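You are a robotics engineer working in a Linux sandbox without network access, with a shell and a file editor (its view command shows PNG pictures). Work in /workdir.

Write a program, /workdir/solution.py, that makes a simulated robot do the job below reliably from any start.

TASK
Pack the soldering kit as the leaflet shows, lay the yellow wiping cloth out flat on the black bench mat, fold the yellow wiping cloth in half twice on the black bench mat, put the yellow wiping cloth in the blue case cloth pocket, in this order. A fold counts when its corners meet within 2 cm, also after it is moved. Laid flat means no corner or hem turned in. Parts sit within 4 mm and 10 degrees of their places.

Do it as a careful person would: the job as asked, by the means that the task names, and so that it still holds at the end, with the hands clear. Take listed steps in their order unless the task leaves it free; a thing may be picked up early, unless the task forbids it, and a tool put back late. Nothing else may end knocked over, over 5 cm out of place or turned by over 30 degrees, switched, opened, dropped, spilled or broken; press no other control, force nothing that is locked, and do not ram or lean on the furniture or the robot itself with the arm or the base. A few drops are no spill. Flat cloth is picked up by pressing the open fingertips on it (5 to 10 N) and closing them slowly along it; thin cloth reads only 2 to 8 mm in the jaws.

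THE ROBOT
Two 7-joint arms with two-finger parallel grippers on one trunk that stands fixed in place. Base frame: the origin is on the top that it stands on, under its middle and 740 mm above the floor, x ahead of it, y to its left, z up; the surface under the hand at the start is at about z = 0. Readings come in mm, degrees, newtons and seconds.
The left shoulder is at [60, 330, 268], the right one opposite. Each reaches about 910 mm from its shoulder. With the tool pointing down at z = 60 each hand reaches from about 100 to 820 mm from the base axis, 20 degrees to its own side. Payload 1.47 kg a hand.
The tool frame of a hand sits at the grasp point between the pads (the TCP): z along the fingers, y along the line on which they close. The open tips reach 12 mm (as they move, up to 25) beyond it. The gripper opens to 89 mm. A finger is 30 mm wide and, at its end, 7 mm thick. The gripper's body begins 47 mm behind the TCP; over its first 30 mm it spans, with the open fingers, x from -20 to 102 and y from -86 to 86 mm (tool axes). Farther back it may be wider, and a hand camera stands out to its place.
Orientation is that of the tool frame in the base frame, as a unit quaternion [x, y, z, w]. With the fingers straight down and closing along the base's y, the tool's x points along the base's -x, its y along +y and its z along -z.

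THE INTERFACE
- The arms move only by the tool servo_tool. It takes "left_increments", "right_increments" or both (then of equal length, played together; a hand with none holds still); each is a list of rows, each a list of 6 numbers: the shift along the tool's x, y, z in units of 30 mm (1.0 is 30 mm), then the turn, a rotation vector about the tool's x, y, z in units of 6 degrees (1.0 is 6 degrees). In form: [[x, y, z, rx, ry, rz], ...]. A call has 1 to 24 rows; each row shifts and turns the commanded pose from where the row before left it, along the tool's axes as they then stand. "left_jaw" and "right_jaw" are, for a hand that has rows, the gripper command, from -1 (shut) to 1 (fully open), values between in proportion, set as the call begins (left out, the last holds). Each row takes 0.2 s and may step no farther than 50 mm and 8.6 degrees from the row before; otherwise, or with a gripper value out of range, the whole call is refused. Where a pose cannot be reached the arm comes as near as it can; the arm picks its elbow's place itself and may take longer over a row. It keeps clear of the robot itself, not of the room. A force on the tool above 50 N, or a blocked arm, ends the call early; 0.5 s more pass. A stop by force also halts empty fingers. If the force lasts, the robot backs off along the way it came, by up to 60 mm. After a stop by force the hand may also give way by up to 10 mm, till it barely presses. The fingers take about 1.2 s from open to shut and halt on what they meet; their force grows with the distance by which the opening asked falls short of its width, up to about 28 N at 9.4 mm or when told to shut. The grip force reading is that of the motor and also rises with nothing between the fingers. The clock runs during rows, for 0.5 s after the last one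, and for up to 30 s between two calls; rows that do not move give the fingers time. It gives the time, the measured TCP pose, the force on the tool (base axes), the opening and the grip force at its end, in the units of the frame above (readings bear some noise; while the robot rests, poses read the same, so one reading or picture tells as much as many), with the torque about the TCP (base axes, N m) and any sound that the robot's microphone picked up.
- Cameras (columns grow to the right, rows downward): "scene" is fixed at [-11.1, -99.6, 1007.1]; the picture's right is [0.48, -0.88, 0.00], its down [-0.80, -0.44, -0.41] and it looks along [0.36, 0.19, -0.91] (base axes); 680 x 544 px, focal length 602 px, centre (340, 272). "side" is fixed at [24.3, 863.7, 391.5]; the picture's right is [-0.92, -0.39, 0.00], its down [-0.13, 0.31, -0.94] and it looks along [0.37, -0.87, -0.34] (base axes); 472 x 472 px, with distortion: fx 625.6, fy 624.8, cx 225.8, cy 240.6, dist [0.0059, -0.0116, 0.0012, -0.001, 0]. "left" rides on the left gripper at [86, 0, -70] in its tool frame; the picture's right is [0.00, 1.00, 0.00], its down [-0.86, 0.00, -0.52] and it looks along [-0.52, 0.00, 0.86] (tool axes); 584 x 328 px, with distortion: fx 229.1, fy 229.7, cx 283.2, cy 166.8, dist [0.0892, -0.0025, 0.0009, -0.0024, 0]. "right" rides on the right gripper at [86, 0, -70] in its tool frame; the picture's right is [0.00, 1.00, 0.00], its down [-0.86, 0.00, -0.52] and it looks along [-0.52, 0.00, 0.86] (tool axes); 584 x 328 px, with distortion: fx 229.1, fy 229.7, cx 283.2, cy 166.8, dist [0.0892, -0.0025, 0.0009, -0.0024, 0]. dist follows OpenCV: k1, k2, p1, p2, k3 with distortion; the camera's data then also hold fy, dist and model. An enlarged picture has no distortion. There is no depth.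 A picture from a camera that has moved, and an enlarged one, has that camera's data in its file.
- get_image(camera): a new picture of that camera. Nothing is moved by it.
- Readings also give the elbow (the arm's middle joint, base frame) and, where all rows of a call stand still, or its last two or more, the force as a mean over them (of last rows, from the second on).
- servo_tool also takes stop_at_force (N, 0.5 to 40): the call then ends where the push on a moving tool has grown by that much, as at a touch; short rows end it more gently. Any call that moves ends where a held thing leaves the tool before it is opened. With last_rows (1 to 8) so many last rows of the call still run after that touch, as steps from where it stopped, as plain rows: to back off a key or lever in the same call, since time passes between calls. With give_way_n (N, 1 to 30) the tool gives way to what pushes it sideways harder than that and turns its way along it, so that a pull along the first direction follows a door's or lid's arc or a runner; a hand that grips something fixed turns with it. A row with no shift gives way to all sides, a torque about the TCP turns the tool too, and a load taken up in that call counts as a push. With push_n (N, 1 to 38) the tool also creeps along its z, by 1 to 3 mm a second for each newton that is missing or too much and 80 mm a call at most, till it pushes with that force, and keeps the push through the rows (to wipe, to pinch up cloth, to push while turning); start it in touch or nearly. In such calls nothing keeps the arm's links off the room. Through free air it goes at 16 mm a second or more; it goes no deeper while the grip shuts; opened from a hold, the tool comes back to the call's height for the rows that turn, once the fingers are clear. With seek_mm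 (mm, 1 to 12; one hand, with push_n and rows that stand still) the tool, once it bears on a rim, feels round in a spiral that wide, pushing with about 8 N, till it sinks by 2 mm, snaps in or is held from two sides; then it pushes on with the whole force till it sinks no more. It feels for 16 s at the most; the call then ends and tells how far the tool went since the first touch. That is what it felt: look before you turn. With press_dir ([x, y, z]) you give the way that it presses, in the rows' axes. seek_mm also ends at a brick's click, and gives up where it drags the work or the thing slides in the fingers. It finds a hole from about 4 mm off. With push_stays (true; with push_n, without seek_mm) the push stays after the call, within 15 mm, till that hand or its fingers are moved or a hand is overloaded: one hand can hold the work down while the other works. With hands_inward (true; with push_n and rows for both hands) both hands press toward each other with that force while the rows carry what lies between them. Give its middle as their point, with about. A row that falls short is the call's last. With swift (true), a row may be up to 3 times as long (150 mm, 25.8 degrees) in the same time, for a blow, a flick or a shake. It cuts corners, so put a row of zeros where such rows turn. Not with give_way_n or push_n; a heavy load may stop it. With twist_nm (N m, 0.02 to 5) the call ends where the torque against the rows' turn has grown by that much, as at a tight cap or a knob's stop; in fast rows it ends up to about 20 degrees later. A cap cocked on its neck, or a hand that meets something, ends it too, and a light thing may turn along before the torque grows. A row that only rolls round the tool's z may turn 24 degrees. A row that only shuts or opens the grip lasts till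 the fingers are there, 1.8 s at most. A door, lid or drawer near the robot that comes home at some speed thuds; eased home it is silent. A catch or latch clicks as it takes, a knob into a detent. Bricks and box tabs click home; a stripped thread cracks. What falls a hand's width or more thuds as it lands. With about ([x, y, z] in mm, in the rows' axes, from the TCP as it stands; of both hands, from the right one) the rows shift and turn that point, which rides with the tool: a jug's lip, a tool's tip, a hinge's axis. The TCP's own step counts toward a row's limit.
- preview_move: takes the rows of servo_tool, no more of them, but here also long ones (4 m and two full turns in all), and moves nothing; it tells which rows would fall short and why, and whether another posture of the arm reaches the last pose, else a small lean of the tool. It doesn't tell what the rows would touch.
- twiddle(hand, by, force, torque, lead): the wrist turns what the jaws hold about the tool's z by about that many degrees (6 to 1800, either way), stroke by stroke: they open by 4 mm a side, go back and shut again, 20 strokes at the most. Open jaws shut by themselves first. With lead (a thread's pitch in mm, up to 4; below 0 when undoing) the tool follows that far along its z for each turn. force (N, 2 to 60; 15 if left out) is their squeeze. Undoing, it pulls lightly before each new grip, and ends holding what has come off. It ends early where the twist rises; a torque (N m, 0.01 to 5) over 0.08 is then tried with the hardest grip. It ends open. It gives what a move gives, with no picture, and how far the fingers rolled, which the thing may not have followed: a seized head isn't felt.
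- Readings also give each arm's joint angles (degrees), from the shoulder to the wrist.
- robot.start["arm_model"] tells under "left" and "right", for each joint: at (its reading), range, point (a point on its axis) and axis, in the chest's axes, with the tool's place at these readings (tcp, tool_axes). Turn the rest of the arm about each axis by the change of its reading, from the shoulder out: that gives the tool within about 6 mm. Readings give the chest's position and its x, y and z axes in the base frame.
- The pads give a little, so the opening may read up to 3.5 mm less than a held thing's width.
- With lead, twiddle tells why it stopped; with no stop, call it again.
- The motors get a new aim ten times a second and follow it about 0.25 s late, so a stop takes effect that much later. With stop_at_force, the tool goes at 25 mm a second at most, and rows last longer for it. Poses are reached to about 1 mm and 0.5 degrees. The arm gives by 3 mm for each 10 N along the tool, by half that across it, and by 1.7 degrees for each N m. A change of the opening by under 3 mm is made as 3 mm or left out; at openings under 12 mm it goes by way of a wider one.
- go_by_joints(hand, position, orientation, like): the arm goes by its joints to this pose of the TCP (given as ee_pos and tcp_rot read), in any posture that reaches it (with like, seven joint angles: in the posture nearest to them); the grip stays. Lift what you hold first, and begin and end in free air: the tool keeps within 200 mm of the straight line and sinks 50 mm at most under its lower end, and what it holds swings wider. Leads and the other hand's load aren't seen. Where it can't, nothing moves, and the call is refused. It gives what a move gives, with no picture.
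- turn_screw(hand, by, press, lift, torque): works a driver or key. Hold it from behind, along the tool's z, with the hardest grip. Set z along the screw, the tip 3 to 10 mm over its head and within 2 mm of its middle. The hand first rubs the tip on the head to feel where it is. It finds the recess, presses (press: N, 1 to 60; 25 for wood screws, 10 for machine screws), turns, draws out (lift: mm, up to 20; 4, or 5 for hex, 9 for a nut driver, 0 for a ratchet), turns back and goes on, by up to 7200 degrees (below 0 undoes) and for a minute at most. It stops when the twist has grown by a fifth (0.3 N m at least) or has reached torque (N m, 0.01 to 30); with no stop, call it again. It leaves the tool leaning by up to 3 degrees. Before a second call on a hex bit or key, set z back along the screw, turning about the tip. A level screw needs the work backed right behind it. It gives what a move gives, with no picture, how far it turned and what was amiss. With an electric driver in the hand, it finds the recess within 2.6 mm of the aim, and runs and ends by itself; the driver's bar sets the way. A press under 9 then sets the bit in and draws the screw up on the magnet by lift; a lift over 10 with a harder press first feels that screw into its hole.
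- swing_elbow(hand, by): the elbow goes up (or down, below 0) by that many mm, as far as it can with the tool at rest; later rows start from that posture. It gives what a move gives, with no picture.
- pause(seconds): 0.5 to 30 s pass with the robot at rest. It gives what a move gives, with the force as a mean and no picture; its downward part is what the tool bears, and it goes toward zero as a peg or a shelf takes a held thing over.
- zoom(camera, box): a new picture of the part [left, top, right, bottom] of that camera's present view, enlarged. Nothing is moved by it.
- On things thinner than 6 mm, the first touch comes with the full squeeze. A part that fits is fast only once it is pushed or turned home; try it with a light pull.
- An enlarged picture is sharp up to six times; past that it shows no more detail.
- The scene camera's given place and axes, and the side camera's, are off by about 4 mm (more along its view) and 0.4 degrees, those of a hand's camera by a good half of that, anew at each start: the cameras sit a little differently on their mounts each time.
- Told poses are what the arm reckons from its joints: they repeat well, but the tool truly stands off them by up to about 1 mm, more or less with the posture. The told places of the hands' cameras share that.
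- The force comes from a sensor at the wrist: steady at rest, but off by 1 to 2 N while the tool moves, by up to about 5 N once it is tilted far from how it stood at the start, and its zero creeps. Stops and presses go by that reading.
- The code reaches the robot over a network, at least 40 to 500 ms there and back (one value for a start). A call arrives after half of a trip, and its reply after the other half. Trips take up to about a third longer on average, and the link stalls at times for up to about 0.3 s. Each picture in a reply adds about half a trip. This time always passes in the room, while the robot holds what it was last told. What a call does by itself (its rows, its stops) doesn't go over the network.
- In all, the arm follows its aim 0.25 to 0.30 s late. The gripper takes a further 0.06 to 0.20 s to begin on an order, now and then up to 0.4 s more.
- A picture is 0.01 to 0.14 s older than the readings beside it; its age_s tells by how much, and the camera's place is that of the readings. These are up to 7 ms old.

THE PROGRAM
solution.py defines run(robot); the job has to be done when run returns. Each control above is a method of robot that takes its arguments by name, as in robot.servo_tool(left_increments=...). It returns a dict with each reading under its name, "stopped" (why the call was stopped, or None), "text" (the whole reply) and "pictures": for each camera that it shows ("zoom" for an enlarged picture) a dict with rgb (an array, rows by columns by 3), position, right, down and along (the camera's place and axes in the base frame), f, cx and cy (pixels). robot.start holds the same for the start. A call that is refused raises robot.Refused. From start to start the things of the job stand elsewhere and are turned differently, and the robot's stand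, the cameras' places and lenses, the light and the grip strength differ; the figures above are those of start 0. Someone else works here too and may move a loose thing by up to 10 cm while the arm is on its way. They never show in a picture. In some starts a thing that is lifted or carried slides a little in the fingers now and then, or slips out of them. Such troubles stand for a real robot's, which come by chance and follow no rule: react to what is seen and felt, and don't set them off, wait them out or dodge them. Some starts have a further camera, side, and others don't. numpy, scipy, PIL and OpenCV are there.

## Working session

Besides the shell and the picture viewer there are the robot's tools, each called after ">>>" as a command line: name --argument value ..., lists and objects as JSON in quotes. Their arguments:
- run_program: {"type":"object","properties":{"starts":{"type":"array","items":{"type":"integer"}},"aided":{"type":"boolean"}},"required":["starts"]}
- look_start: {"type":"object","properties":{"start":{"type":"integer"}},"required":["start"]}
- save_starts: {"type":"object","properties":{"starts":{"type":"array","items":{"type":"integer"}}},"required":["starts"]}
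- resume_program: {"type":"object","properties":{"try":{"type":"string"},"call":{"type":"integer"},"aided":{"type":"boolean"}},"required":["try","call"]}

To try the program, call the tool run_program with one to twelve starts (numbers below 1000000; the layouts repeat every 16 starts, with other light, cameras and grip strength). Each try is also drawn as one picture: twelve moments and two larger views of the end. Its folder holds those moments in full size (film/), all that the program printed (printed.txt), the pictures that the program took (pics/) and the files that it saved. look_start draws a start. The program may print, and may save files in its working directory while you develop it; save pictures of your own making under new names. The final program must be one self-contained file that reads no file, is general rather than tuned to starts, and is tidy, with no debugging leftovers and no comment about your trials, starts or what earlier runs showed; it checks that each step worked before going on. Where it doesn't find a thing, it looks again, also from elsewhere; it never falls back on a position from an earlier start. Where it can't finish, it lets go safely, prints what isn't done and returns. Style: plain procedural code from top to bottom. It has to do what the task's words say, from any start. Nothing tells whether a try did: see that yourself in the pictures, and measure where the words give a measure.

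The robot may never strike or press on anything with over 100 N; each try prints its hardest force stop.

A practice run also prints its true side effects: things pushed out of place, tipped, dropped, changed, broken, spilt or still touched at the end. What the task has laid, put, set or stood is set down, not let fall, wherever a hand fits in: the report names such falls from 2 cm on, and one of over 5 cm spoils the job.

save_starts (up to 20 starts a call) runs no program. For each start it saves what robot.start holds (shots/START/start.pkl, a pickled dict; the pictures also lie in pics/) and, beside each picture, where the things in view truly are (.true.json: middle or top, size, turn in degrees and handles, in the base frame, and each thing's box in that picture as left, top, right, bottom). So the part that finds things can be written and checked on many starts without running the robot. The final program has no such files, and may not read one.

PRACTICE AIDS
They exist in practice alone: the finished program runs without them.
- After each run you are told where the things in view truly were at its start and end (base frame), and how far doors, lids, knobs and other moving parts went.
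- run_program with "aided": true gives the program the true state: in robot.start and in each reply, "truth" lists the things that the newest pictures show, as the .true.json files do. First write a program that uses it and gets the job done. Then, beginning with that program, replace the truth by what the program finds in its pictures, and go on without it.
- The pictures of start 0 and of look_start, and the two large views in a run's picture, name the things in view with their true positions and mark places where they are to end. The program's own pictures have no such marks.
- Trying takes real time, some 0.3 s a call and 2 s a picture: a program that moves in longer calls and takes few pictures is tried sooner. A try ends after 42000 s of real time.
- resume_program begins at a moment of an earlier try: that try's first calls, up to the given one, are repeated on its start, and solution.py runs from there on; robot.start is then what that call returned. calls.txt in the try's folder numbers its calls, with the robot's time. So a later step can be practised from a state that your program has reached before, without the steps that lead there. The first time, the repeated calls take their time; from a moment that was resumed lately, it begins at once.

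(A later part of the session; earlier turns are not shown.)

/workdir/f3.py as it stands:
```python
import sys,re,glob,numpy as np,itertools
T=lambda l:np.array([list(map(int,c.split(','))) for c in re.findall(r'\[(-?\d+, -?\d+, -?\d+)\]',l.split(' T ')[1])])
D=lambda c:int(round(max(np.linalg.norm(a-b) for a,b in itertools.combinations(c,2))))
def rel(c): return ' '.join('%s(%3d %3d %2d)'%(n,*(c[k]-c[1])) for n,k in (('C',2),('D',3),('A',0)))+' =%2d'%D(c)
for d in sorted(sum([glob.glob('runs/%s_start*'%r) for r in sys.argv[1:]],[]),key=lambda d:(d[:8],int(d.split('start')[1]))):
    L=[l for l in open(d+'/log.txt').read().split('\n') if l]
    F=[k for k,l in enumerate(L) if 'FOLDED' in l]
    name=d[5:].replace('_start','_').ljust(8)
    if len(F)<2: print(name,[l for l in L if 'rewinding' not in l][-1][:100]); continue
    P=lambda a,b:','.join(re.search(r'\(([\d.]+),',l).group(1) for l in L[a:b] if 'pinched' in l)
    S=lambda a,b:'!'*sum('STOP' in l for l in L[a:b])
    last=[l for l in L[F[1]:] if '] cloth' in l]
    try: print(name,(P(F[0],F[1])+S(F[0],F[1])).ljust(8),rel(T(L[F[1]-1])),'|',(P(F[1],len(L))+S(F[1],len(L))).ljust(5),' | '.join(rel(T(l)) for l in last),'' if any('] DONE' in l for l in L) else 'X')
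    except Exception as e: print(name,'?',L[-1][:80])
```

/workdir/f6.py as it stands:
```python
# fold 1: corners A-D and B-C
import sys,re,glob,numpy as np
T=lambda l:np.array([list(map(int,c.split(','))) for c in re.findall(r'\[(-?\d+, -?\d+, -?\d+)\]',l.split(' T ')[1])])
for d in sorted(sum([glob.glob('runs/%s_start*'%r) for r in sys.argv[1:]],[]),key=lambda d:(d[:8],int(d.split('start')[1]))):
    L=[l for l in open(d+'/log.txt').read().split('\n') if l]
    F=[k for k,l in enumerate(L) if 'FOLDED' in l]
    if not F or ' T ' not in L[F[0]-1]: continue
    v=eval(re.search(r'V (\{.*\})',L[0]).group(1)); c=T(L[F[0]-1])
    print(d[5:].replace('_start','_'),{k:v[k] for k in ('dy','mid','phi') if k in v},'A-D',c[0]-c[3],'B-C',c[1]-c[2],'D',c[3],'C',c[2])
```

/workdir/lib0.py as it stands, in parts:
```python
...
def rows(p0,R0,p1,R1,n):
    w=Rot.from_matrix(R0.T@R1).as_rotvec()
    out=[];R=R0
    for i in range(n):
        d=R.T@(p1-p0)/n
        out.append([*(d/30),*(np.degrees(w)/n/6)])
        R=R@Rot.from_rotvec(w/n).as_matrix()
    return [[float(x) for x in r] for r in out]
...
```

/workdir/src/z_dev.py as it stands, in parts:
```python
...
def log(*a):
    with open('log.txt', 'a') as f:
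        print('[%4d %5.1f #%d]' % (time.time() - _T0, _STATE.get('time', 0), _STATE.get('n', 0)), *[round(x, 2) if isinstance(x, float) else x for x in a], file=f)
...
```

```bash
cd /workdir; cp -r src bak/src_052; S="2880 2899 2917 2939 2959 2968 2989 3006 3010 3031 3049 3066"; K=yawr,insets,short,dy,reach4 ./cl5.sh 052 $S | sed "s/'//g"; python3 f3.py 052; python3 f6.py 052; cut -c1-170 runs/053_start2818/log.txt; ls -la --time-style=full-iso runs/053_start2818/ runs/052_start2880 | grep -E 'log|solution|film.png'
```

```text
2880 {yawr: -270, insets: (60, 60), short: 8, dy: 0, reach4: 40} 
   A(-14 173 5) B(-15 -164 6) C(-13 -171 5) D(-2 169 3) FOLDED g0 r36 o8.8 s0 
   A(-18 168 4) B(-11 -168 13) C(-11 -170 3) D(-2 169 3) g5 r36 o3.1 last[ 67.8 119.2] s20 
   A(-19 166 4) B(-18 162 6) C(-21 153 12) D(-2 169 3) FOLDED o8.8 s10 
   A(39 403 5) B(42 403 8) C(38 391 19) D(53 402 5) STOWED
2899 {yawr: -90, insets: (44, 44), short: 8, dy: 0, reach4: 54} 
   A(-16 173 10) B(-16 -160 11) C(-13 -171 9) D(-12 167 3) FOLDED g0 r36 o3.2 last[ 53.5 130. ] s20 
   A(-19 170 6) B(-15 174 7) C(-12 172 17) D(-12 167 3) FOLDED o10.4 s10 
   A(39 393 5) B(45 402 5) C(41 394 18) D(39 381 5) STOWED
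2917 {yawr: -270, insets: (60, 60), short: 8, dy: -12, reach4: 54} 
   A(-16 162 8) B(-16 -175 4) C(-7 -176 3) D(-11 158 3) FOLDED g0 r36 o4.8 last[ 50.9 113.6] s20 
   A(-16 161 8) B(-16 160 14) C(-5 148 21) D(-11 158 3) FOLDED o5.1 s10 
   A(48 402 5) B(46 402 13) C(47 391 31) D(51 391 5) STOWED
2939 {yawr: -90, insets: (44, 44), short: 8, dy: -12, reach4: 40} 
   A(-15 157 6) B(-16 -179 7) C(-15 -181 6) D(-8 158 3) FOLDED g0 r36 o5.6 last[ 52.5 115. ] s20 
   A(-17 155 5) B(-15 157 11) C(-15 146 17) D(-8 158 3) FOLDED o6.9 s10 
   A(43 407 5) B(45 410 9) C(40 398 11) D(49 405 5) STOWED
2959 {yawr: -270, insets: (60, 60), short: 12, dy: 0, reach4: 54} 
   A(-15 170 9) B(-11 -167 6) C(-9 -173 5) D(-13 166 3) FOLDED g0 r36 o5.2 last[ 52.5 126.4] s20 
   A(-17 168 5) B(-13 163 6) C(-13 157 18) D(-13 166 3) FOLDED o4.8 s10 
   A(46 395 7) B(47 392 10) C(43 386 23) D(51 389 5) STOWED
2968 {yawr: -270, insets: (76, 76), short: 8, dy: 0, reach4: 40} 
   A(-16 170 7) B(-16 -164 7) C(-12 -171 9) D(-11 166 3) FOLDED g0 r36 o3.1 last[ 52.6 127.2] s20 
   A(-16 170 5) B(-16 169 7) C(-14 165 15) D(-11 166 3) FOLDED o3.5 s0 
   A(1 186 6) B(-7 187 7) C(-11 183 6) D(-2 165 3) o3.9 s0 
   A(-4 186 3) B(-1 201 3) C(-7 197 3) D(-3 165 3) NOT DONE the cloth is not in the pocket
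2989 {yawr: -270, insets: (60, 60), short: 12, dy: -12, reach4: 40} 
   A(-15 160 5) B(-17 -177 5) C(-15 -180 3) D(-9 159 3) FOLDED g0 r36 o5.9 last[ 51.2 113.6] s20 OFF None {right: array([ 0.2, -9.3,  2.7,  0.2,  OFF None {right: array([ -0.1, -28.9,  -0.3,  -0 OFF None [373.9 122.6 206.6  -0.5  -0.1   0. ] [37 
   A(-15 160 5) B(-14 158 8) C(-12 146 23) D(-9 159 3) FOLDED o4.4 s10 
   A(45 400 21) B(44 395 23) C(42 389 26) D(53 394 5) STOWED
3006 {yawr: -90, insets: (44, 44), short: 12, dy: 0, reach4: 40} 
   A(-15 172 8) B(-17 -164 10) C(-15 -172 8) D(-13 166 3) FOLDED g0 r36 o10.5 s0 
   A(-16 170 8) B(-15 -166 11) C(-12 -172 6) D(-13 166 3) g8 r36 o3.2 last[ 70.8 115.2] s20 OFF None {right: array([ -0. , -10.5,   2.5,   0 OFF None {right: array([ -0.1, -29.8,   0. ,  -0 OFF None [397.4 121.6 200.6  -1.   -0.3   0.6] [39 
   A(-16 170 8) B(42 92 28) C(57 47 11) D(-13 166 3) FOLDED o3.5 s0 
   A(-8 176 8) B(44 101 27) C(66 53 12) D(1 164 5) o5.7 s10 
   A(35 401 12) B(97 325 25) C(161 306 10) D(83 334 5) STOWED
3010 {yawr: -270, insets: (76, 76), short: 8, dy: -12, reach4: 54} 
   A(-10 157 6) B(-17 -169 4) C(-14 -174 3) D(6 99 23) FOLDED g0 r36 o3.2 last[ 58.4 113.4] s20 OFF None {right: array([ 1.7, -7.5,  1.3, -0.4,  OFF None {right: array([  3.4, -27.7,  -0.5,  -0 OFF None [384.7 122.2 207.1   0.2  -0.2   0.3] [38 
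   A(-6 156 8) B(-7 144 15) C(-5 133 31) D(14 112 9) FOLDED o3.8 s0 
   A(15 169 3) B(-6 148 4) C(-6 145 8) D(15 106 3) o11.5 s10 
   A(33 331 5) B(26 371 6) C(20 359 20) D(70 273 5) STOWED
3031 {yawr: -270, insets: (60, 60), short: 8, dy: 0, reach4: 54} 
   A(-16 172 8) B(-16 -164 5) C(-14 -171 3) D(-12 167 3) FOLDED g0 r36 o8.8 s0 
   A(-17 170 10) B(-12 -167 10) C(-11 -170 3) D(-12 167 3) g4 r36 o10.4 s0 
   A(-18 168 10) B(-9 -168 6) C(-11 -170 3) D(-12 167 3) g7 r44 o4.0 last[ 35.8 108. ] s20 
   A(-20 167 5) B(-16 168 6) C(-16 155 24) D(-12 167 3) FOLDED o5.2 s10 
   A(41 395 5) B(46 405 13) C(37 392 33) D(54 394 5) STOWED
3049 {yawr: -90, insets: (44, 44), short: 12, dy: -12, reach4: 54} 
   A(-15 163 7) B(-16 -167 11) C(-13 -180 9) D(-12 160 3) FOLDED g0 r36 o5.5 last[ 51.8 115.4] s20 
   A(-15 164 7) B(-13 156 8) C(-14 149 18) D(-12 160 3) FOLDED o9.2 s10 
   A(85 261 5) B(50 385 5) C(49 385 8) D(-17 130 3) NOT DONE the cloth is not in the pocket
3066 {yawr: -270, insets: (76, 76), short: 12, dy: 0, reach4: 40} 
   A(-13 173 8) B(-17 -164 5) C(-14 -171 3) D(0 167 3) FOLDED g0 r36 o3.2 last[ 55.3 128.2] s20 
   A(-14 172 7) B(-10 170 9) C(-9 165 18) D(0 167 3) FOLDED o6.1 s10 
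   A(41 403 6) B(47 404 13) C(42 394 16) D(21 300 34) STOWED
052_2880 8.8,3.1  C( -3  -9  6) D( 16   7 -3) A( -1   4 -2) =26 | 8.8   C( -4 -12 11) D( 11  -1 -3) A( -3   0 -3) =23 
052_2899 3.2      C(  3  -2 10) D(  3  -7 -4) A( -4  -4 -1) =15 | 10.4  C( -4  -8 13) D( -6 -21  0) A( -6  -9  0) =22 
052_2917 4.8      C( 11 -12  7) D(  5  -2 -11) A(  0   1 -6) =21 | 5.1   C(  1 -11 18) D(  5 -11 -8) A(  2   0 -8) =28 
052_2939 5.6      C(  0 -11  6) D(  7   1 -8) A( -2  -2 -6) =20 | 6.9   C( -5 -12  2) D(  4  -5 -4) A( -2  -3 -4) =13 
052_2959 5.2      C(  0  -6 12) D(  0   3 -3) A( -4   5 -1) =17 | 4.8   C( -4  -6 13) D(  4  -3 -5) A( -1   3 -3) =20 
052_2968 3.1      C(  2  -4  8) D(  5  -3 -4) A(  0   1 -2) =12 | 3.5,3.9 C( -4  -4 -1) D(  5 -22 -4) A(  8  -1 -1) =23 | C( -6  -4  0) D( -2 -36  0) A( -3 -15  0) =36 X
052_2989 5.9      C(  2 -12 15) D(  5   1 -5) A( -1   2 -3) =24 | 4.4   C( -2  -6  3) D(  9  -1 -18) A(  1   5 -2) =24 
052_3006 10.5,3.2 C( 15 -45 -17) D(-55  74 -25) A(-58  78 -20) =143 | 3.5,5.7 C( 22 -48 -15) D(-43  63 -22) A(-52  75 -19) =144 | C( 64 -19 -15) D(-14   9 -20) A(-62  76 -13) =158 
052_3010 3.2      C(  2 -11 16) D( 21 -32 -6) A(  1  12 -7) =48 | 3.8,11.5 C(  0  -3  4) D( 21 -42 -1) A( 21  21 -1) =63 | C( -6 -12 14) D( 44 -98 -1) A(  7 -40 -1) =107 
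052_3031 8.8,10.4,4.0 C(  0 -13 18) D(  4  -1 -3) A( -4  -1 -1) =25 | 5.2   C( -9 -13 20) D(  8 -11 -8) A( -5 -10 -8) =33 
052_3049 5.5      C( -1  -7 10) D(  1   4 -5) A( -2   8 -1) =19 | 9.2   C( -1   0  3) D(-67 -255 -2) A( 35 -124  0) =264 X
052_3066 3.2      C(  1  -5  9) D( 10  -3 -6) A( -4   2 -2) =18 | 6.1   C( -5 -10  3) D(-26 -104 21) A( -6  -1 -7) =109 
052_2880 {'dy': 0, 'mid': 3} A-D [-12   4   2] B-C [-2  7  1] D [ -2 169   3] C [ -13 -171    5]
052_2899 {'dy': 0, 'mid': 3} A-D [-4  6  7] B-C [-3 11  2] D [-12 167   3] C [ -13 -171    9]
052_2917 {'dy': -12, 'mid': 3} A-D [-5  4  5] B-C [-9  1  1] D [-11 158   3] C [  -7 -176    3]
052_2939 {'dy': -12, 'mid': 3} A-D [-7 -1  3] B-C [-1  2  1] D [ -8 158   3] C [ -15 -181    6]
052_2959 {'dy': 0, 'mid': 3} A-D [-2  4  6] B-C [-2  6  1] D [-13 166   3] C [  -9 -173    5]
052_2968 {'dy': 0, 'mid': 3} A-D [-5  4  4] B-C [-4  7 -2] D [-11 166   3] C [ -12 -171    9]
052_2989 {'dy': -12, 'mid': 3} A-D [-6  1  2] B-C [-2  3  2] D [ -9 159   3] C [ -15 -180    3]
052_3006 {'dy': 0, 'mid': 3} A-D [-2  6  5] B-C [-2  8  2] D [-13 166   3] C [ -15 -172    8]
052_3010 {'dy': -12, 'mid': 3} A-D [-16  58 -17] B-C [-3  5  1] D [ 6 99 23] C [ -14 -174    3]
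052_3031 {'dy': 0, 'mid': 3} A-D [-4  5  5] B-C [-2  7  2] D [-12 167   3] C [ -14 -171    3]
052_3049 {'dy': -12, 'mid': 3} A-D [-3  3  4] B-C [-3 13  2] D [-12 160   3] C [ -13 -180    9]
052_3066 {'dy': 0, 'mid': 3} A-D [-13   6   5] B-C [-3  7  2] D [  0 167   3] C [ -14 -171    3]
[3096 845.0 #2] pre T [[0, 180, 7], [-13, 152, 10], [-32, 11, 3], [-23, 162, 3]] 0.3
[3125 851.6 #8]     step 44:5/-1 T [[0, 180, 10], [-12, 153, 8], [-34, 22, 3], [-24, 163, 3]] 0.3
[3139 852.8 #10]     step 44:3/3 T [[0, 180, 10], [-12, 153, 9], [-34, 21, 3], [-24, 163, 3]] 0.3
[3153 854.1 #12]     step 44:3/6 T [[0, 180, 10], [-12, 153, 9], [-34, 21, 3], [-24, 163, 3]] 0.3
[3171 855.7 #14]     step 39:4/3 T [[1, 179, 14], [-12, 154, 9], [-33, 22, 3], [-24, 163, 3]] 0.3
[3182 856.7 #16]     step 32:2/5 T [[12, 174, 25], [-11, 155, 11], [-33, 22, 3], [-24, 163, 3]] 0.29
[3198 858.3 #18]     step 26:2/8 T [[16, 169, 30], [-10, 155, 12], [-33, 22, 3], [-24, 163, 3]] 0.28
[3215 859.9 #20]     step 19:8/-0 T [[16, 148, 37], [-7, 154, 20], [-33, 22, 3], [-14, 164, 3]] 0.27
[3233 861.5 #22]     step 12:8/-1 T [[19, 151, 39], [-6, 154, 23], [-33, 22, 3], [-6, 164, 3]] 0.27
[3254 863.3 #24]     step 3:12/-3 T [[23, 161, 36], [-1, 158, 22], [-33, 22, 3], [-3, 163, 3]] 0.26
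[3254 863.3 #24]   loads 44:5/-1 44:3/3 44:3/6 39:4/3 32:2/5 26:2/8 19:8/-0 12:8/-1 3:12/-3 [3.1]
[3254 863.3 #24]   shut 0 [(3.2, 28.6)]
[3265 864.5 #25]   pinched 0 [(3.2, 27.7)]
[3282 866.2 #27] lifted 3.2 T [[13, 154, 85], [-7, 152, 68], [-33, 22, 3], [-11, 166, 3]] 0.26
-rw-r--r--   1 agent agent 1422226 1970-01-01 00:00:00.000000000 +0000 film.png
-rw-r--r--   1 agent agent   10890 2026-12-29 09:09:05.820826395 +0000 log.txt
-rw-r--r--   1 agent agent  129422 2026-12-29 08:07:27.623592140 +0000 solution.py
-rw-r--r--   1 agent agent 1469898 1970-01-01 00:00:00.000000000 +0000 film.png
-rw-r--r--   1 agent agent    1256 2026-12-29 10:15:13.023456922 +0000 log.txt
-rw-r--r--   1 agent agent  129422 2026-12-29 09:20:29.207318417 +0000 solution.py
```

```bash
cd /workdir; for s in 2989 3006 3010 2959 2880; do echo == $s; n=$(grep 'stroke 20' runs/052_start$s/log.txt | head -1 | sed 's/.*#\([0-9]*\).*/\1/'); for k in -1 1 2 3; do grep "^#$((n+k)) " runs/052_start$s/spy.txt | sed 's/left_ee_pos.*left_elbow/LE/; s/right_ft_torque[^|]*|//; s/right_grasp_force[^|]*|//;s/| chest.*//' | cut -c1-520; done; done 2>&1 | cut -c1-560
```

```text
== 2989
#453 servo_tool real 113.4 sim 937.0 {'right_increments': 20} time: 937.0 | LE: [-42.9, 390.9, 541.1] | right_ee_pos: [372.8, 113.8, 42.2] | right_tcp_rot: [0.003, 1.0, 0.004, -0.003] | right_force: [-0.2, 0.3, -0.8] |  right_opening: 5.9 |  right_joint angles: [175.1, -67.3, -103.3, 105.8, -70.4, 71.6, -84.5] | right_elbow: [338.0, -302.2, 370.0] | right joints allow a turn about the tool's z of: [260.0, -90.0] 
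#455 servo_tool real 51.2 sim 939.3 {'right_increments': 3} time: 939.3 | LE: [-42.9, 390.9, 541.1] | right_ee_pos: [372.2, 114.4, 41.0] | right_tcp_rot: [0.003, 1.0, -0.001, 0.001] | right_force: [0.2, 0.7, -0.8] |  right_opening: 5.9 |  right_joint angles: [175.1, -69.7, -101.6, 105.4, -72.9, 74.2, -83.5] | right_elbow: [341.9, -302.0, 360.1] | right joints allow a turn about the tool's z of: [250.0, -90.0] 
#456 servo_tool real 29.4 sim 940.7 {'right_increments': 4, 'right_jaw': -0.101123595505618} time: 940.7 | LE: [-42.9, 390.9, 541.1] | right_ee_pos: [372.4, 123.0, 40.6] | right_tcp_rot: [0.0, 1.0, 0.0, 0.0] | right_force: [0.1, 0.5, -1.1] |  right_opening: 40.0 |  right_joint angles: [175.2, -87.8, -88.8, 103.1, -87.6, 90.7, -81.7] | right_elbow: [356.0, -302.1, 279.9] | right hand out of reach, approached as far as the arm can: row 2 (row 2: joint 1 at its end (1 is at the shoulder); short by 4.0 mm and 0.0 degre
#457 servo_tool real 16.6 sim 941.9 {'right_increments': 6} time: 941.9 | LE: [-42.9, 390.9, 541.1] | right_ee_pos: [372.1, 123.4, 39.6] | right_tcp_rot: [0.004, 1.0, -0.001, 0.001] | right_force: [0.2, 0.5, -0.5] |  right_opening: 40.0 |  right_joint angles: [175.3, -86.8, -89.7, 103.1, -86.9, 89.7, -81.2] | right_elbow: [356.1, -302.1, 285.1] | right hand out of reach, approached as far as the arm can: row 1 (row 1: joint 1 at its end (1 is at the shoulder); short by 5.0 mm and 0.0 degrees) | right joints allow a
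== 3006
#378 servo_tool real 81.4 sim 640.5 {'right_increments': 20} time: 640.5 | LE: [-54.1, 437.1, 521.1] | right_ee_pos: [393.8, 115.1, 41.3] | right_tcp_rot: [0.006, 1.0, -0.001, -0.002] | right_force: [0.0, -0.2, 1.1] |  right_opening: 3.2 |  right_joint angles: [175.4, -71.2, -101.4, 101.9, -73.1, 75.6, -86.1] | right_elbow: [344.0, -300.9, 353.1] | right joints allow a turn about the tool's z of: [260.0, -90.0] 
#380 servo_tool real 18.4 sim 642.2 {'right_increments': 3} time: 642.2 | LE: [-54.1, 437.1, 521.1] | right_ee_pos: [393.5, 116.2, 41.6] | right_tcp_rot: [0.002, 1.0, -0.001, -0.002] | right_force: [0.3, -0.1, 1.1] |  right_opening: 3.2 |  right_joint angles: [175.6, -71.2, -101.5, 101.7, -73.1, 75.6, -86.6] | right_elbow: [344.0, -300.1, 353.0] | right joints allow a turn about the tool's z of: [260.0, -90.0] 
#381 servo_tool real 14.1 sim 643.3 {'right_increments': 4, 'right_jaw': -0.101123595505618} time: 643.3 | LE: [-54.1, 437.1, 521.1] | right_ee_pos: [393.5, 123.3, 40.4] | right_tcp_rot: [0.002, 1.0, 0.003, 0.001] | right_force: [-0.3, 0.1, 0.7] |  right_opening: 39.2 |  right_joint angles: [175.3, -84.9, -91.2, 100.2, -85.3, 87.7, -84.4] | right_elbow: [355.1, -302.0, 292.9] | right hand out of reach, approached as far as the arm can: row 2 (row 2: joint 1 at its end (1 is at the shoulder); short by 4.0 mm and 0.0
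#382 servo_tool real 10.0 sim 644.2 {'right_increments': 6} time: 644.2 | LE: [-54.1, 437.1, 521.1] | right_ee_pos: [393.6, 124.0, 39.9] | right_tcp_rot: [0.006, 1.0, 0.002, 0.001] | right_force: [-0.2, 0.3, 0.8] |  right_opening: 39.2 |  right_joint angles: [175.5, -84.8, -91.4, 100.1, -85.3, 87.6, -83.9] | right_elbow: [355.1, -301.0, 293.1] | right hand out of reach, approached as far as the arm can: row 1 (row 1: joint 1 at its end (1 is at the shoulder); short by 5.0 mm and 0.0 degrees) | right joints allow a 
== 3010
#392 servo_tool real 88.9 sim 675.2 {'right_increments': 21} time: 675.2 | LE: [-44.2, 402.8, 536.9] | right_ee_pos: [381.0, 113.3, 41.0] | right_tcp_rot: [-0.012, 1.0, -0.002, -0.003] | right_force: [-0.2, 0.1, 0.8] |  right_opening: 3.2 |  right_joint angles: [175.6, -68.1, -103.3, 104.2, -70.7, 72.9, -87.3] | right_elbow: [338.9, -299.9, 365.9] | right joints allow a turn about the tool's z of: [260.0, -90.0] 
#394 servo_tool real 28.0 sim 677.0 {'right_increments': 3} time: 677.0 | LE: [-44.2, 402.8, 536.9] | right_ee_pos: [379.7, 113.0, 41.0] | right_tcp_rot: [-0.013, 1.0, 0.003, 0.001] | right_force: [0.0, 0.2, 0.8] |  right_opening: 3.2 |  right_joint angles: [175.1, -67.9, -103.2, 105.1, -71.3, 72.1, -86.8] | right_elbow: [339.0, -302.9, 367.1] | right joints allow a turn about the tool's z of: [260.0, -90.0] 
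#395 servo_tool real 22.0 sim 678.4 {'right_increments': 4, 'right_jaw': -0.101123595505618} time: 678.4 | LE: [-44.2, 402.8, 536.9] | right_ee_pos: [381.9, 123.4, 39.2] | right_tcp_rot: [-0.009, 1.0, -0.001, 0.0] | right_force: [0.1, 0.3, 0.2] |  right_opening: 40.0 |  right_joint angles: [175.5, -83.7, -92.1, 101.6, -84.3, 86.8, -84.2] | right_elbow: [355.0, -301.1, 298.0] | right hand out of reach, approached as far as the arm can: row 3 (row 3: joint 1 at its end (1 is at the shoulder); short by 7.0 mm and 0.0 
#396 servo_tool real 11.6 sim 679.4 {'right_increments': 6} time: 679.4 | LE: [-44.2, 402.8, 536.9] | right_ee_pos: [383.1, 123.2, 39.4] | right_tcp_rot: [-0.009, 1.0, -0.002, 0.0] | right_force: [-0.3, 0.3, 0.0] |  right_opening: 40.0 |  right_joint angles: [175.5, -83.6, -92.2, 101.4, -84.2, 86.9, -84.4] | right_elbow: [354.9, -300.0, 298.9] | right hand out of reach, approached as far as the arm can: row 1 (row 1: joint 1 at its end (1 is at the shoulder); short by 4.0 mm and 0.0 degrees) | right joints allow a 
== 2959
#359 servo_tool real 83.1 sim 709.2 {'right_increments': 21} time: 709.2 | LE: [-45.0, 552.9, 434.9] | right_ee_pos: [374.9, 27.6, 41.6] | right_tcp_rot: [-0.014, 1.0, 0.001, -0.002] | right_force: [0.7, 0.1, 0.1] |  right_opening: 5.2 |  right_joint angles: [93.5, 26.8, -45.2, 125.5, 30.8, 39.2, -155.0] | right_elbow: [87.1, -163.0, 512.8] | right joints allow a turn about the tool's z of: [260.0, -40.0] 
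#361 servo_tool real 23.6 sim 711.3 {'right_increments': 3} time: 711.3 | LE: [-45.0, 552.9, 434.9] | right_ee_pos: [375.0, 27.6, 41.3] | right_tcp_rot: [-0.014, 1.0, 0.001, 0.002] | right_force: [0.8, -0.1, -0.2] |  right_opening: 5.2 |  right_joint angles: [93.7, 26.7, -45.3, 125.8, 30.7, 38.5, -154.8] | right_elbow: [86.0, -162.9, 512.9] | right joints allow a turn about the tool's z of: [260.0, -40.0] 
#362 servo_tool real 22.7 sim 713.1 {'right_increments': 4, 'right_jaw': -0.101123595505618} time: 713.1 | LE: [-45.0, 552.9, 434.9] | right_ee_pos: [374.8, 46.5, 38.0] | right_tcp_rot: [-0.01, 1.0, -0.002, -0.003] | right_force: [0.6, 0.3, -0.1] |  right_opening: 40.4 |  right_joint angles: [92.5, 29.4, -43.3, 122.0, 31.3, 40.5, -152.9] | right_elbow: [87.8, -151.0, 503.9] | right joints allow a turn about the tool's z of: [250.0, -80.0] 
#363 servo_tool real 9.5 sim 715.3 {'right_increments': 6} time: 715.3 | LE: [-45.0, 552.9, 434.9] | right_ee_pos: [373.4, 65.9, 39.1] | right_tcp_rot: [-0.014, 1.0, 0.002, 0.003] | right_force: [0.9, -0.3, 0.0] |  right_opening: 40.4 |  right_joint angles: [92.3, 30.8, -42.0, 119.4, 31.3, 40.8, -151.7] | right_elbow: [88.1, -145.1, 500.0] | right joints allow a turn about the tool's z of: [240.0, -80.0] 
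== 2880
#423 servo_tool real 63.5 sim 759.0 {'right_increments': 21} time: 759.0 | LE: [-38.9, 389.1, 542.0] | right_ee_pos: [390.7, 119.9, 41.4] | right_tcp_rot: [0.0, 1.0, 0.002, 0.0] | right_force: [0.0, 0.3, -0.2] |  right_opening: 3.1 |  right_joint angles: [64.8, 31.7, -12.1, 107.1, 9.7, 42.1, -132.8] | right_elbow: [153.9, -155.8, 489.9] | right joints allow a turn about the tool's z of: [340.0, -80.0] 
#425 servo_tool real 19.7 sim 760.5 {'right_increments': 3} time: 760.5 | LE: [-38.9, 389.1, 542.0] | right_ee_pos: [390.0, 118.9, 41.4] | right_tcp_rot: [-0.009, 1.0, -0.003, 0.002] | right_force: [-0.2, 0.1, -0.2] |  right_opening: 3.1 |  right_joint angles: [65.0, 31.7, -12.3, 107.0, 8.9, 42.5, -133.1] | right_elbow: [153.9, -155.8, 489.9] | right joints allow a turn about the tool's z of: [340.0, -80.0] 
#426 servo_tool real 16.9 sim 762.0 {'right_increments': 4, 'right_jaw': -0.101123595505618} time: 762.0 | LE: [-38.9, 389.1, 542.0] | right_ee_pos: [389.7, 138.4, 37.6] | right_tcp_rot: [-0.004, 1.0, -0.001, -0.002] | right_force: [-0.1, 0.0, -0.2] |  right_opening: 39.9 |  right_joint angles: [64.9, 34.5, -11.3, 102.8, 9.4, 43.8, -131.8] | right_elbow: [157.9, -146.0, 479.9] | right joints allow a turn about the tool's z of: [330.0, -80.0] 
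#427 servo_tool real 16.1 sim 764.0 {'right_increments': 6} time: 764.0 | LE: [-38.9, 389.1, 542.0] | right_ee_pos: [389.8, 157.1, 40.1] | right_tcp_rot: [-0.004, 1.0, 0.002, 0.0] | right_force: [-0.2, -0.1, -0.5] |  right_opening: 39.9 |  right_joint angles: [65.1, 36.5, -10.7, 98.9, 9.2, 45.2, -130.5] | right_elbow: [159.8, -138.0, 472.9] | right joints allow a turn about the tool's z of: [330.0, -80.0] 
```

```bash
cd /workdir && for s in 2880 2899 2917 2939 2959 2968 2989 3031 3049 3066; do echo == $s; python3 - $s <<'E'
import sys,re,numpy as np
L=open('runs/052_start%s/log.txt'%sys.argv[1]).read().split('\n')
F=[i for i,l in enumerate(L) if 'FOLDED' in l][1]
o=[]
for l in L[F:]:
    if ' step ' in l and ' T ' in l:
        c=np.array(eval(l.split(' T ')[1].rsplit(' ',1)[0])); o.append('%s A%d,%d D%d,%d,%d'%(l.split()[l.split().index('step')+1],c[0][1],c[0][2],*c[3]))
    elif ' loads' in l: print('  ',' | '.join(o[2:])); o=[]
    elif ' lifted' in l or ' in T' in l: print('  ',l.split(']',1)[1].strip())
E
done
```

```text
== 2880
   48:5/5 A166,3 D-2,169,3 | 38:6/1 A166,3 D-1,169,3 | 32:4/4 A166,3 D1,168,3 | 26:2/1 A165,6 D3,165,3 | 16:4/5 A161,20 D6,157,10 | 13:-1/11 A158,20 D5,153,11 | 10:2/12 A158,16 D2,149,5
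   lifted T [[-13, 151, 65], [-12, 150, 69], [-21, 119, 84], [0, 142, 55]] 0.2
   in T [[46, 385, 36], [48, 383, 40], [41, 349, 56], [59, 376, 26]] 0.22
== 2899
   62:2/7 A170,6 D-12,167,3 | 53:7/3 A170,6 D-12,167,3 | 44:9/-0 A170,6 D-12,167,3 | 39:2/3 A170,5 D-12,167,3 | 35:1/7 A170,4 D-9,167,3 | 22:3/5 A167,4 D-4,166,3 | 18:2/5 A164,10 D-2,164,3 | 13:6/4 A156,19 D2,160,11 | 11:3/8 A154,20 D5,158,11
   lifted T [[-2, 159, 64], [5, 159, 62], [-5, 108, 105], [0, 156, 52]] 0.2
   in T [[51, 382, 33], [60, 382, 31], [45, 353, 71], [50, 376, 19]] 0.21
== 2917
   63:2/4 A161,8 D-11,158,3 | 55:4/4 A161,8 D-11,158,3 | 46:6/2 A161,9 D-8,158,3 | 39:3/5 A159,7 D-6,157,3 | 32:7/-0 A158,7 D-3,156,3 | 25:2/5 A153,12 D-2,152,4 | 20:7/2 A153,12 D6,148,9 | 13:5/5 A146,8 D9,140,7 | 7:10/1 A140,8 D12,135,6
   lifted T [[-10, 126, 67], [-11, 96, 100], [2, 77, 90], [-5, 124, 64]] 0.17
   in T [[48, 368, 37], [46, 340, 71], [61, 316, 58], [53, 366, 35]] 0.2
== 2939
   48:3/4 A154,5 D-8,158,3 | 41:3/4 A154,5 D-8,158,3 | 32:5/2 A154,9 D-5,157,3 | 26:4/2 A152,15 D1,154,3 | 19:5/2 A148,21 D3,151,13 | 13:8/2 A138,33 D11,145,19 | 8:7/5 A141,30 D13,145,14
   lifted T [[-8, 133, 78], [-6, 121, 95], [-11, 106, 88], [9, 142, 59]] 0.2
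   in T [[51, 379, 50], [52, 363, 68], [46, 351, 59], [65, 386, 31]] 0.22
== 2959
   62:3/5 A168,5 D-13,166,3 | 55:3/5 A168,5 D-13,166,3 | 48:5/2 A167,10 D-12,166,3 | 38:4/3 A167,12 D-9,166,3 | 33:4/3 A166,11 D-6,165,3 | 25:5/2 A162,14 D-1,162,3 | 19:3/6 A158,19 D1,160,10 | 12:4/6 A153,22 D7,153,11 | 5:7/1 A151,14 D10,146,4
   lifted T [[-1, 143, 73], [0, 143, 75], [-13, 115, 98], [4, 141, 61]] 0.2
   in T [[56, 373, 41], [57, 373, 43], [44, 341, 68], [59, 370, 30]] 0.21
== 2968
   48:4/4 A170,5 D-11,166,3 | 41:6/1 A170,5 D-11,166,3 | 34:3/4 A170,7 D-11,166,3 | 27:3/5 A173,7 D-10,166,3 | 20:6/1 A168,22 D2,164,3 | 14:8/3 A161,29 D9,162,3 | 4:10/1 A147,34 D14,160,7
   47:8/1 A186,7 D-2,165,3 | 41:9/-0 A186,7 D-2,165,3 | 32:6/2 A186,7 D-2,165,3 | 25:9/0 A186,7 D-2,165,3 | 20:9/1 A186,8 D-2,165,3 | 13:8/1 A186,9 D-3,165,3 | 4:7/4 A186,7 D-3,165,3
== 2989
   49:4/6 A160,5 D-9,159,3 | 41:4/2 A160,5 D-9,159,3 | 34:3/5 A160,6 D-8,159,3 | 26:4/3 A158,14 D0,153,6 | 18:5/4 A149,32 D2,143,8 | 11:11/-2 A152,30 D12,147,13 | 6:7/0 A145,32 D15,141,19
   lifted T [[-5, 136, 82], [-9, 125, 89], [-11, 107, 89], [8, 135, 71]] 0.21
   in T [[51, 376, 53], [46, 362, 60], [44, 350, 58], [63, 374, 41]] 0.22
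== 3031
   62:3/5 A167,5 D-12,167,3 | 54:3/3 A168,4 D-11,168,3 | 46:7/5 A167,4 D-10,167,3 | 37:6/2 A166,9 D-6,167,3 | 34:2/6 A165,9 D-3,166,3 | 23:4/3 A162,11 D3,161,3 | 18:4/3 A156,21 D6,157,14 | 14:1/8 A152,23 D9,154,16 | 11:2/9 A151,22 D12,151,15
   lifted T [[-13, 131, 73], [-15, 120, 96], [-12, 87, 94], [-1, 136, 68]] 0.18
   in T [[47, 366, 44], [43, 351, 66], [47, 320, 64], [59, 371, 38]] 0.19
== 3049
   63:3/6 A164,7 D-12,160,3 | 56:5/4 A164,7 D-12,160,3 | 48:4/4 A163,12 D-11,160,3 | 38:5/3 A162,16 D-7,159,4 | 31:4/4 A162,3 D-4,158,3 | 24:5/2 A159,4 D-2,155,4 | 17:2/5 A155,3 D0,150,3 | 13:-3/12 A153,3 D3,148,3 | 10:-1/15 A152,3 D3,147,3
   lifted T [[-1, 144, 62], [-4, 110, 98], [-15, 108, 97], [-9, 156, 3]] 0.23
   in T [[83, 260, 5], [53, 355, 69], [43, 355, 67], [-17, 131, 3]] 0.33
== 3066
   48:3/6 A172,6 D0,167,3 | 41:3/4 A172,6 D0,167,3 | 31:5/3 A172,10 D0,167,3 | 24:4/4 A170,16 D6,167,3 | 17:6/2 A169,20 D11,163,3 | 11:3/2 A168,19 D15,157,3 | 7:-9/24 A165,12 D14,155,3
   lifted T [[5, 167, 59], [10, 164, 68], [-7, 127, 88], [5, 164, 3]] 0.22
   in T [[50, 391, 27], [57, 389, 37], [43, 357, 56], [21, 298, 35]] 0.25
```

```bash
cd /workdir && cat > t63.py <<'E'
import sys,glob,re,os,cv2,numpy as np
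run=sys.argv[1]; rows=[]
for s in sys.argv[2:]:
    d='runs/%s_start%s'%(run,s); L=open(d+'/log.txt').read().split('\n')
    nums=[int(l.split()[0][1:]) for l in open(d+'/spy.txt') if re.match(r'#\d+ (get_image|zoom)',l)]
    pics=sorted(glob.glob(d+'/pics/*.png'),key=lambda f:int(os.path.basename(f).split('_')[0]))
    pics=[p for p in pics if not os.path.basename(p).startswith('000')][-len(nums):]
    st=[]
    for l in L:
        if ' step ' in l: st.append(l)
        elif st and ' loads' in l: break
    row=[]
    for l in [st[2],st[-5],st[-4],st[-3],st[-2],st[-1]]:
        n=int(re.search(r'#(\d+)',l).group(1)); im=cv2.imread(pics[max(i for i,m in enumerate(nums) if m<=n)])[130:290,203:363]
        im=cv2.resize((255*(im/255.)**.7).astype(np.uint8),None,fx=1.9,fy=1.9,interpolation=cv2.INTER_CUBIC)
        cv2.putText(im,s+' '+l.split('step')[1].split()[0],(3,14),0,.5,(255,255,255),1); row.append(im)
    rows.append(np.hstack(row))
cv2.imwrite('v/m.png',np.vstack(rows))
E
python3 t63.py 052 2880 3049 3066 2968 2959
```

```text
(no output)
```

View /workdir/v/m.png

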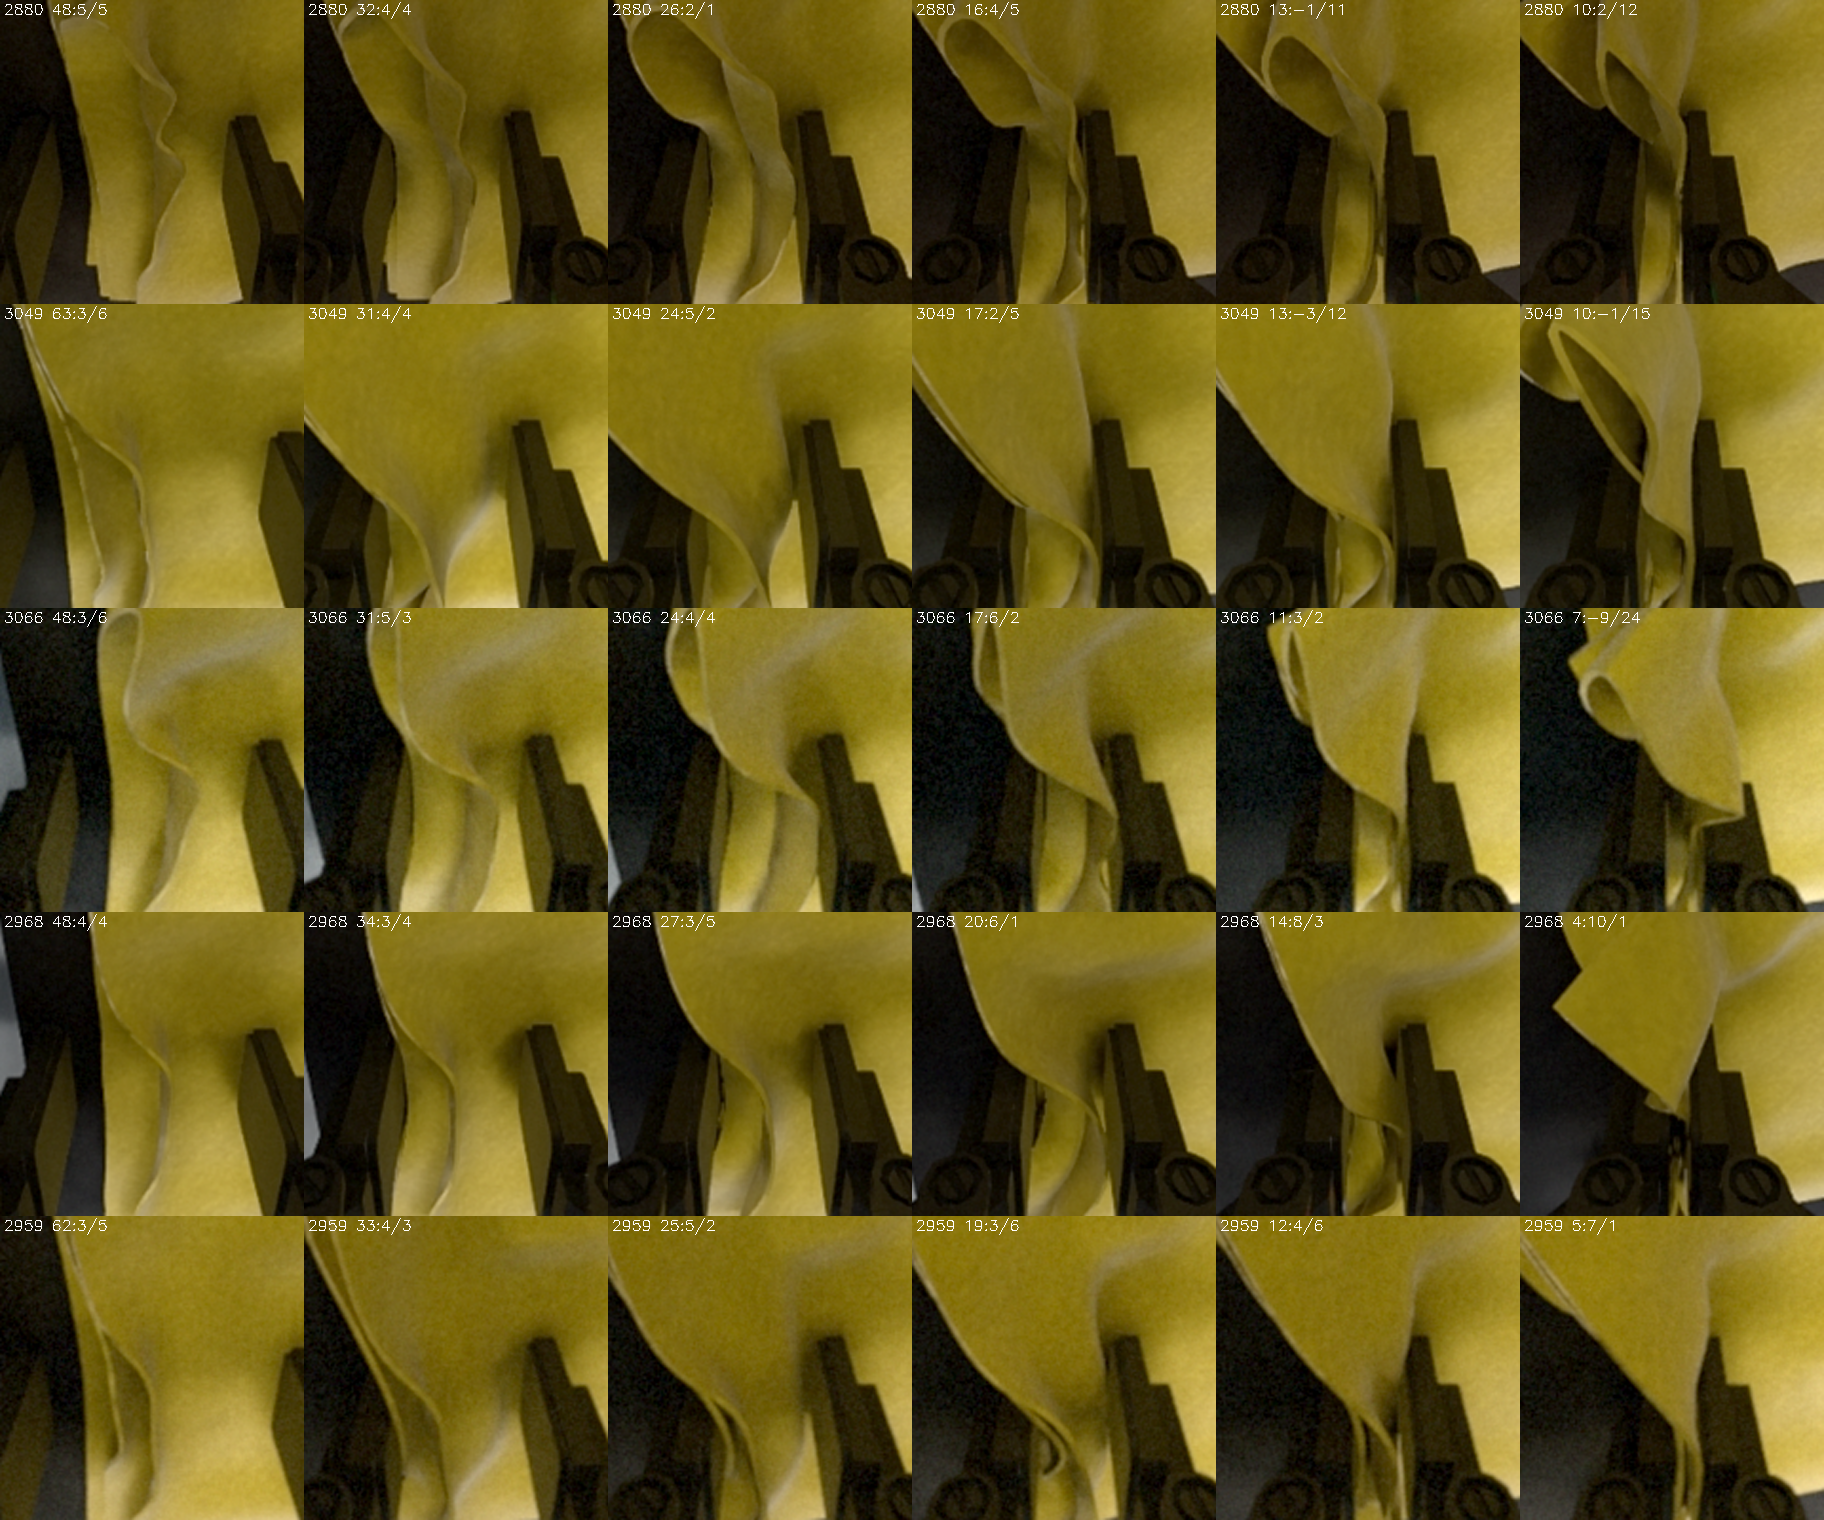

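```bash
cd /workdir && python3 f3.py 049 | cut -c1-90; python3 - <<'E'
import re,glob
for d in sorted(glob.glob('runs/05[12]_start*')):
    L=open(d+'/log.txt').read().split('\n'); S={int(l.split()[0][1:]):l for l in open(d+'/spy.txt') if l[0]=='#'}
    h=[l for l in L if ' held [' in l]
    if not h: continue
    n=int(re.search(r'#(\d+)',h[0]).group(1)); g=lambda m:[round(x) for x in eval(re.search(r'right_joint angles: ([^|]*)\|',S[m]).group(1))]
    ms=[m for m in range(n-22,n) if 'right_joint' in S[m]]
    k=[m for m in ms if 'right_jaw' in S[m]][0]
    print(d[5:],int(d.split('start')[1])%16,g(k),g(ms[-2]),g(ms[-1]))
E
```

```text
049_2304 6.5,9.6,10.8,9.6,10.3! C( -4   1 -1) D(-11 340 -1) A(-22 333  3) =340 |        X
049_2321 5.2      C( 54 -26 12) D( -1 -13 -6) A( -5  -6 -3) =64 | 7.2   C( 38 -17 19) D( -
049_2338 8.1,3.1!! C( 12  -4  5) D(  8  -7 -3) A(  6   1 -2) =14 | 4.7   C( -5 -11  0) D( 
049_2355 5.9,10.4,7.6,7.6,8.5! C(  0  -1 -9) D( -2 337 -14) A(-13 334 -10) =338 |        X
049_2372 10.5,9.1,8.8,2.8! C(  0  -7  5) D( 15  -2 -4) A(  1  -2 -2) =18 | 5.9,5.6 C( -4  
049_2389 3.2      C( 15 -15 12) D( -3 -20  0) A(-10 -19  3) =27 | 4.8   C( -2 -15  2) D(-2
049_2406 2.3,3.2  C(  9 -11  5) D( 11 -19  0) A(  1 -15  0) =22 | 3.2   C(  3 -10  4) D(  
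049_2423 5.6      C(  6  -3  5) D(  2  -8 -3) A( -1   0 -2) =10 | 8.0,8.0 C(  7   0  5) D(
049_2441 6.0,10.0,10.4,3.6,3.6! C(-10   7 -1) D( -2 337 -2) A(-31 329  2) =337 |        X
049_2458 7.6,10.6,9.9,9.9,8.2 C( -2   2 -5) D( -8 339 -9) A(-21 333 -7) =339 |        X
049_2475 [1607 500.2 #266] NOT DONE the gas can is not packed
049_2495 4.4,4.4,10.0,3.6! C( -6 -18  1) D(  3  -3 -15) A( -5  -5 -10) =24 | 7.2,7.2 C(-10
051_start2688 0 [50, 2, -21, 153, 1, 26, -150] [54, 7, -25, 148, 19, 25, -168] [70, 33, -17, 106, 14, 43, -135]
051_start2725 5 [31, -39, -50, 111, -29, 96, -165] [76, -12, -75, 159, -11, 24, -166] [80, 17, -35, 134, 18, 33, -147]
051_start2767 15 [58, -64, -50, 108, -49, 115, -146] [93, -58, -91, 153, -71, 55, -118] [167, -50, -110, 119, -59, 57, -91]
051_start2776 8 [22, -33, -47, 112, -24, 93, -170] [49, 11, -7, 141, 13, 25, -150] [62, 48, -2, 77, 2, 54, -120]
051_start2814 14 [62, -68, -48, 107, -52, 119, -142] [124, -45, -97, 146, -64, 45, -101] [175, -70, -102, 104, -73, 74, -84]
051_start2818 2 [28, -37, -50, 111, -28, 95, -167] [54, 3, -23, 152, 17, 23, -163] [67, 33, -12, 105, 10, 43, -132]
051_start2839 7 [33, -41, -51, 111, -31, 97, -163] [61, 1, -28, 154, 16, 21, -160] [72, 28, -16, 115, 12, 40, -134]
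051_start2857 9 [55, 6, -26, 147, 6, 27, -153] [63, 3, -30, 152, 17, 23, -163] [75, 31, -20, 109, 16, 42, -134]
051_start2874 10 [33, -41, -50, 111, -31, 97, -163] [59, 3, -28, 152, 18, 22, -164] [72, 34, -18, 104, 14, 44, -134]
052_start2880 0 [59, 2, -30, 152, 3, 26, -153] [52, 6, -22, 149, 26, 23, -172] [65, 32, -12, 107, 10, 42, -133]
052_start2899 3 [22, -34, -46, 112, -24, 92, -170] [46, 10, -5, 142, 19, 22, -155] [61, 46, -1, 81, 2, 53, -121]
052_start2917 5 [57, -64, -50, 108, -49, 114, -145] [81, -67, -90, 154, -75, 64, -125] [147, -50, -102, 132, -64, 57, -91]
052_start2939 11 [50, -56, -52, 109, -43, 108, -151] [74, -57, -90, 154, -70, 57, -136] [139, -37, -104, 140, -54, 45, -103]
052_start2959 15 [42, -48, -52, 110, -37, 102, -157] [91, -20, -87, 158, -26, 25, -153] [94, 27, -45, 126, 31, 39, -155]
052_start2968 8 [28, -37, -49, 112, -27, 94, -167] [49, 11, -7, 142, 17, 23, -152] [65, 46, -6, 82, 5, 52, -123]
052_start2989 13 [68, -74, -45, 106, -56, 125, -138] [115, -65, -92, 147, -77, 63, -100] [175, -67, -103, 106, -70, 72, -84]
052_start3006 14 [118, -53, -94, 146, -70, 58, -104] [119, -64, -95, 142, -76, 61, -102] [175, -71, -101, 102, -73, 76, -86]
052_start3010 2 [62, -68, -48, 107, -52, 119, -142] [114, -50, -96, 148, -69, 46, -103] [176, -68, -103, 104, -71, 73, -87]
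052_start3031 7 [39, -46, -52, 111, -35, 100, -160] [70, 2, -36, 153, 18, 22, -163] [76, 28, -22, 114, 16, 40, -136]
052_start3049 9 [22, -32, -47, 111, -23, 92, -172] [51, 2, -22, 153, 12, 23, -162] [64, 29, -9, 111, 7, 40, -130]
052_start3066 10 [30, -39, -50, 111, -29, 96, -165] [57, 2, -27, 153, 18, 22, -165] [67, 32, -12, 108, 10, 42, -132]
```

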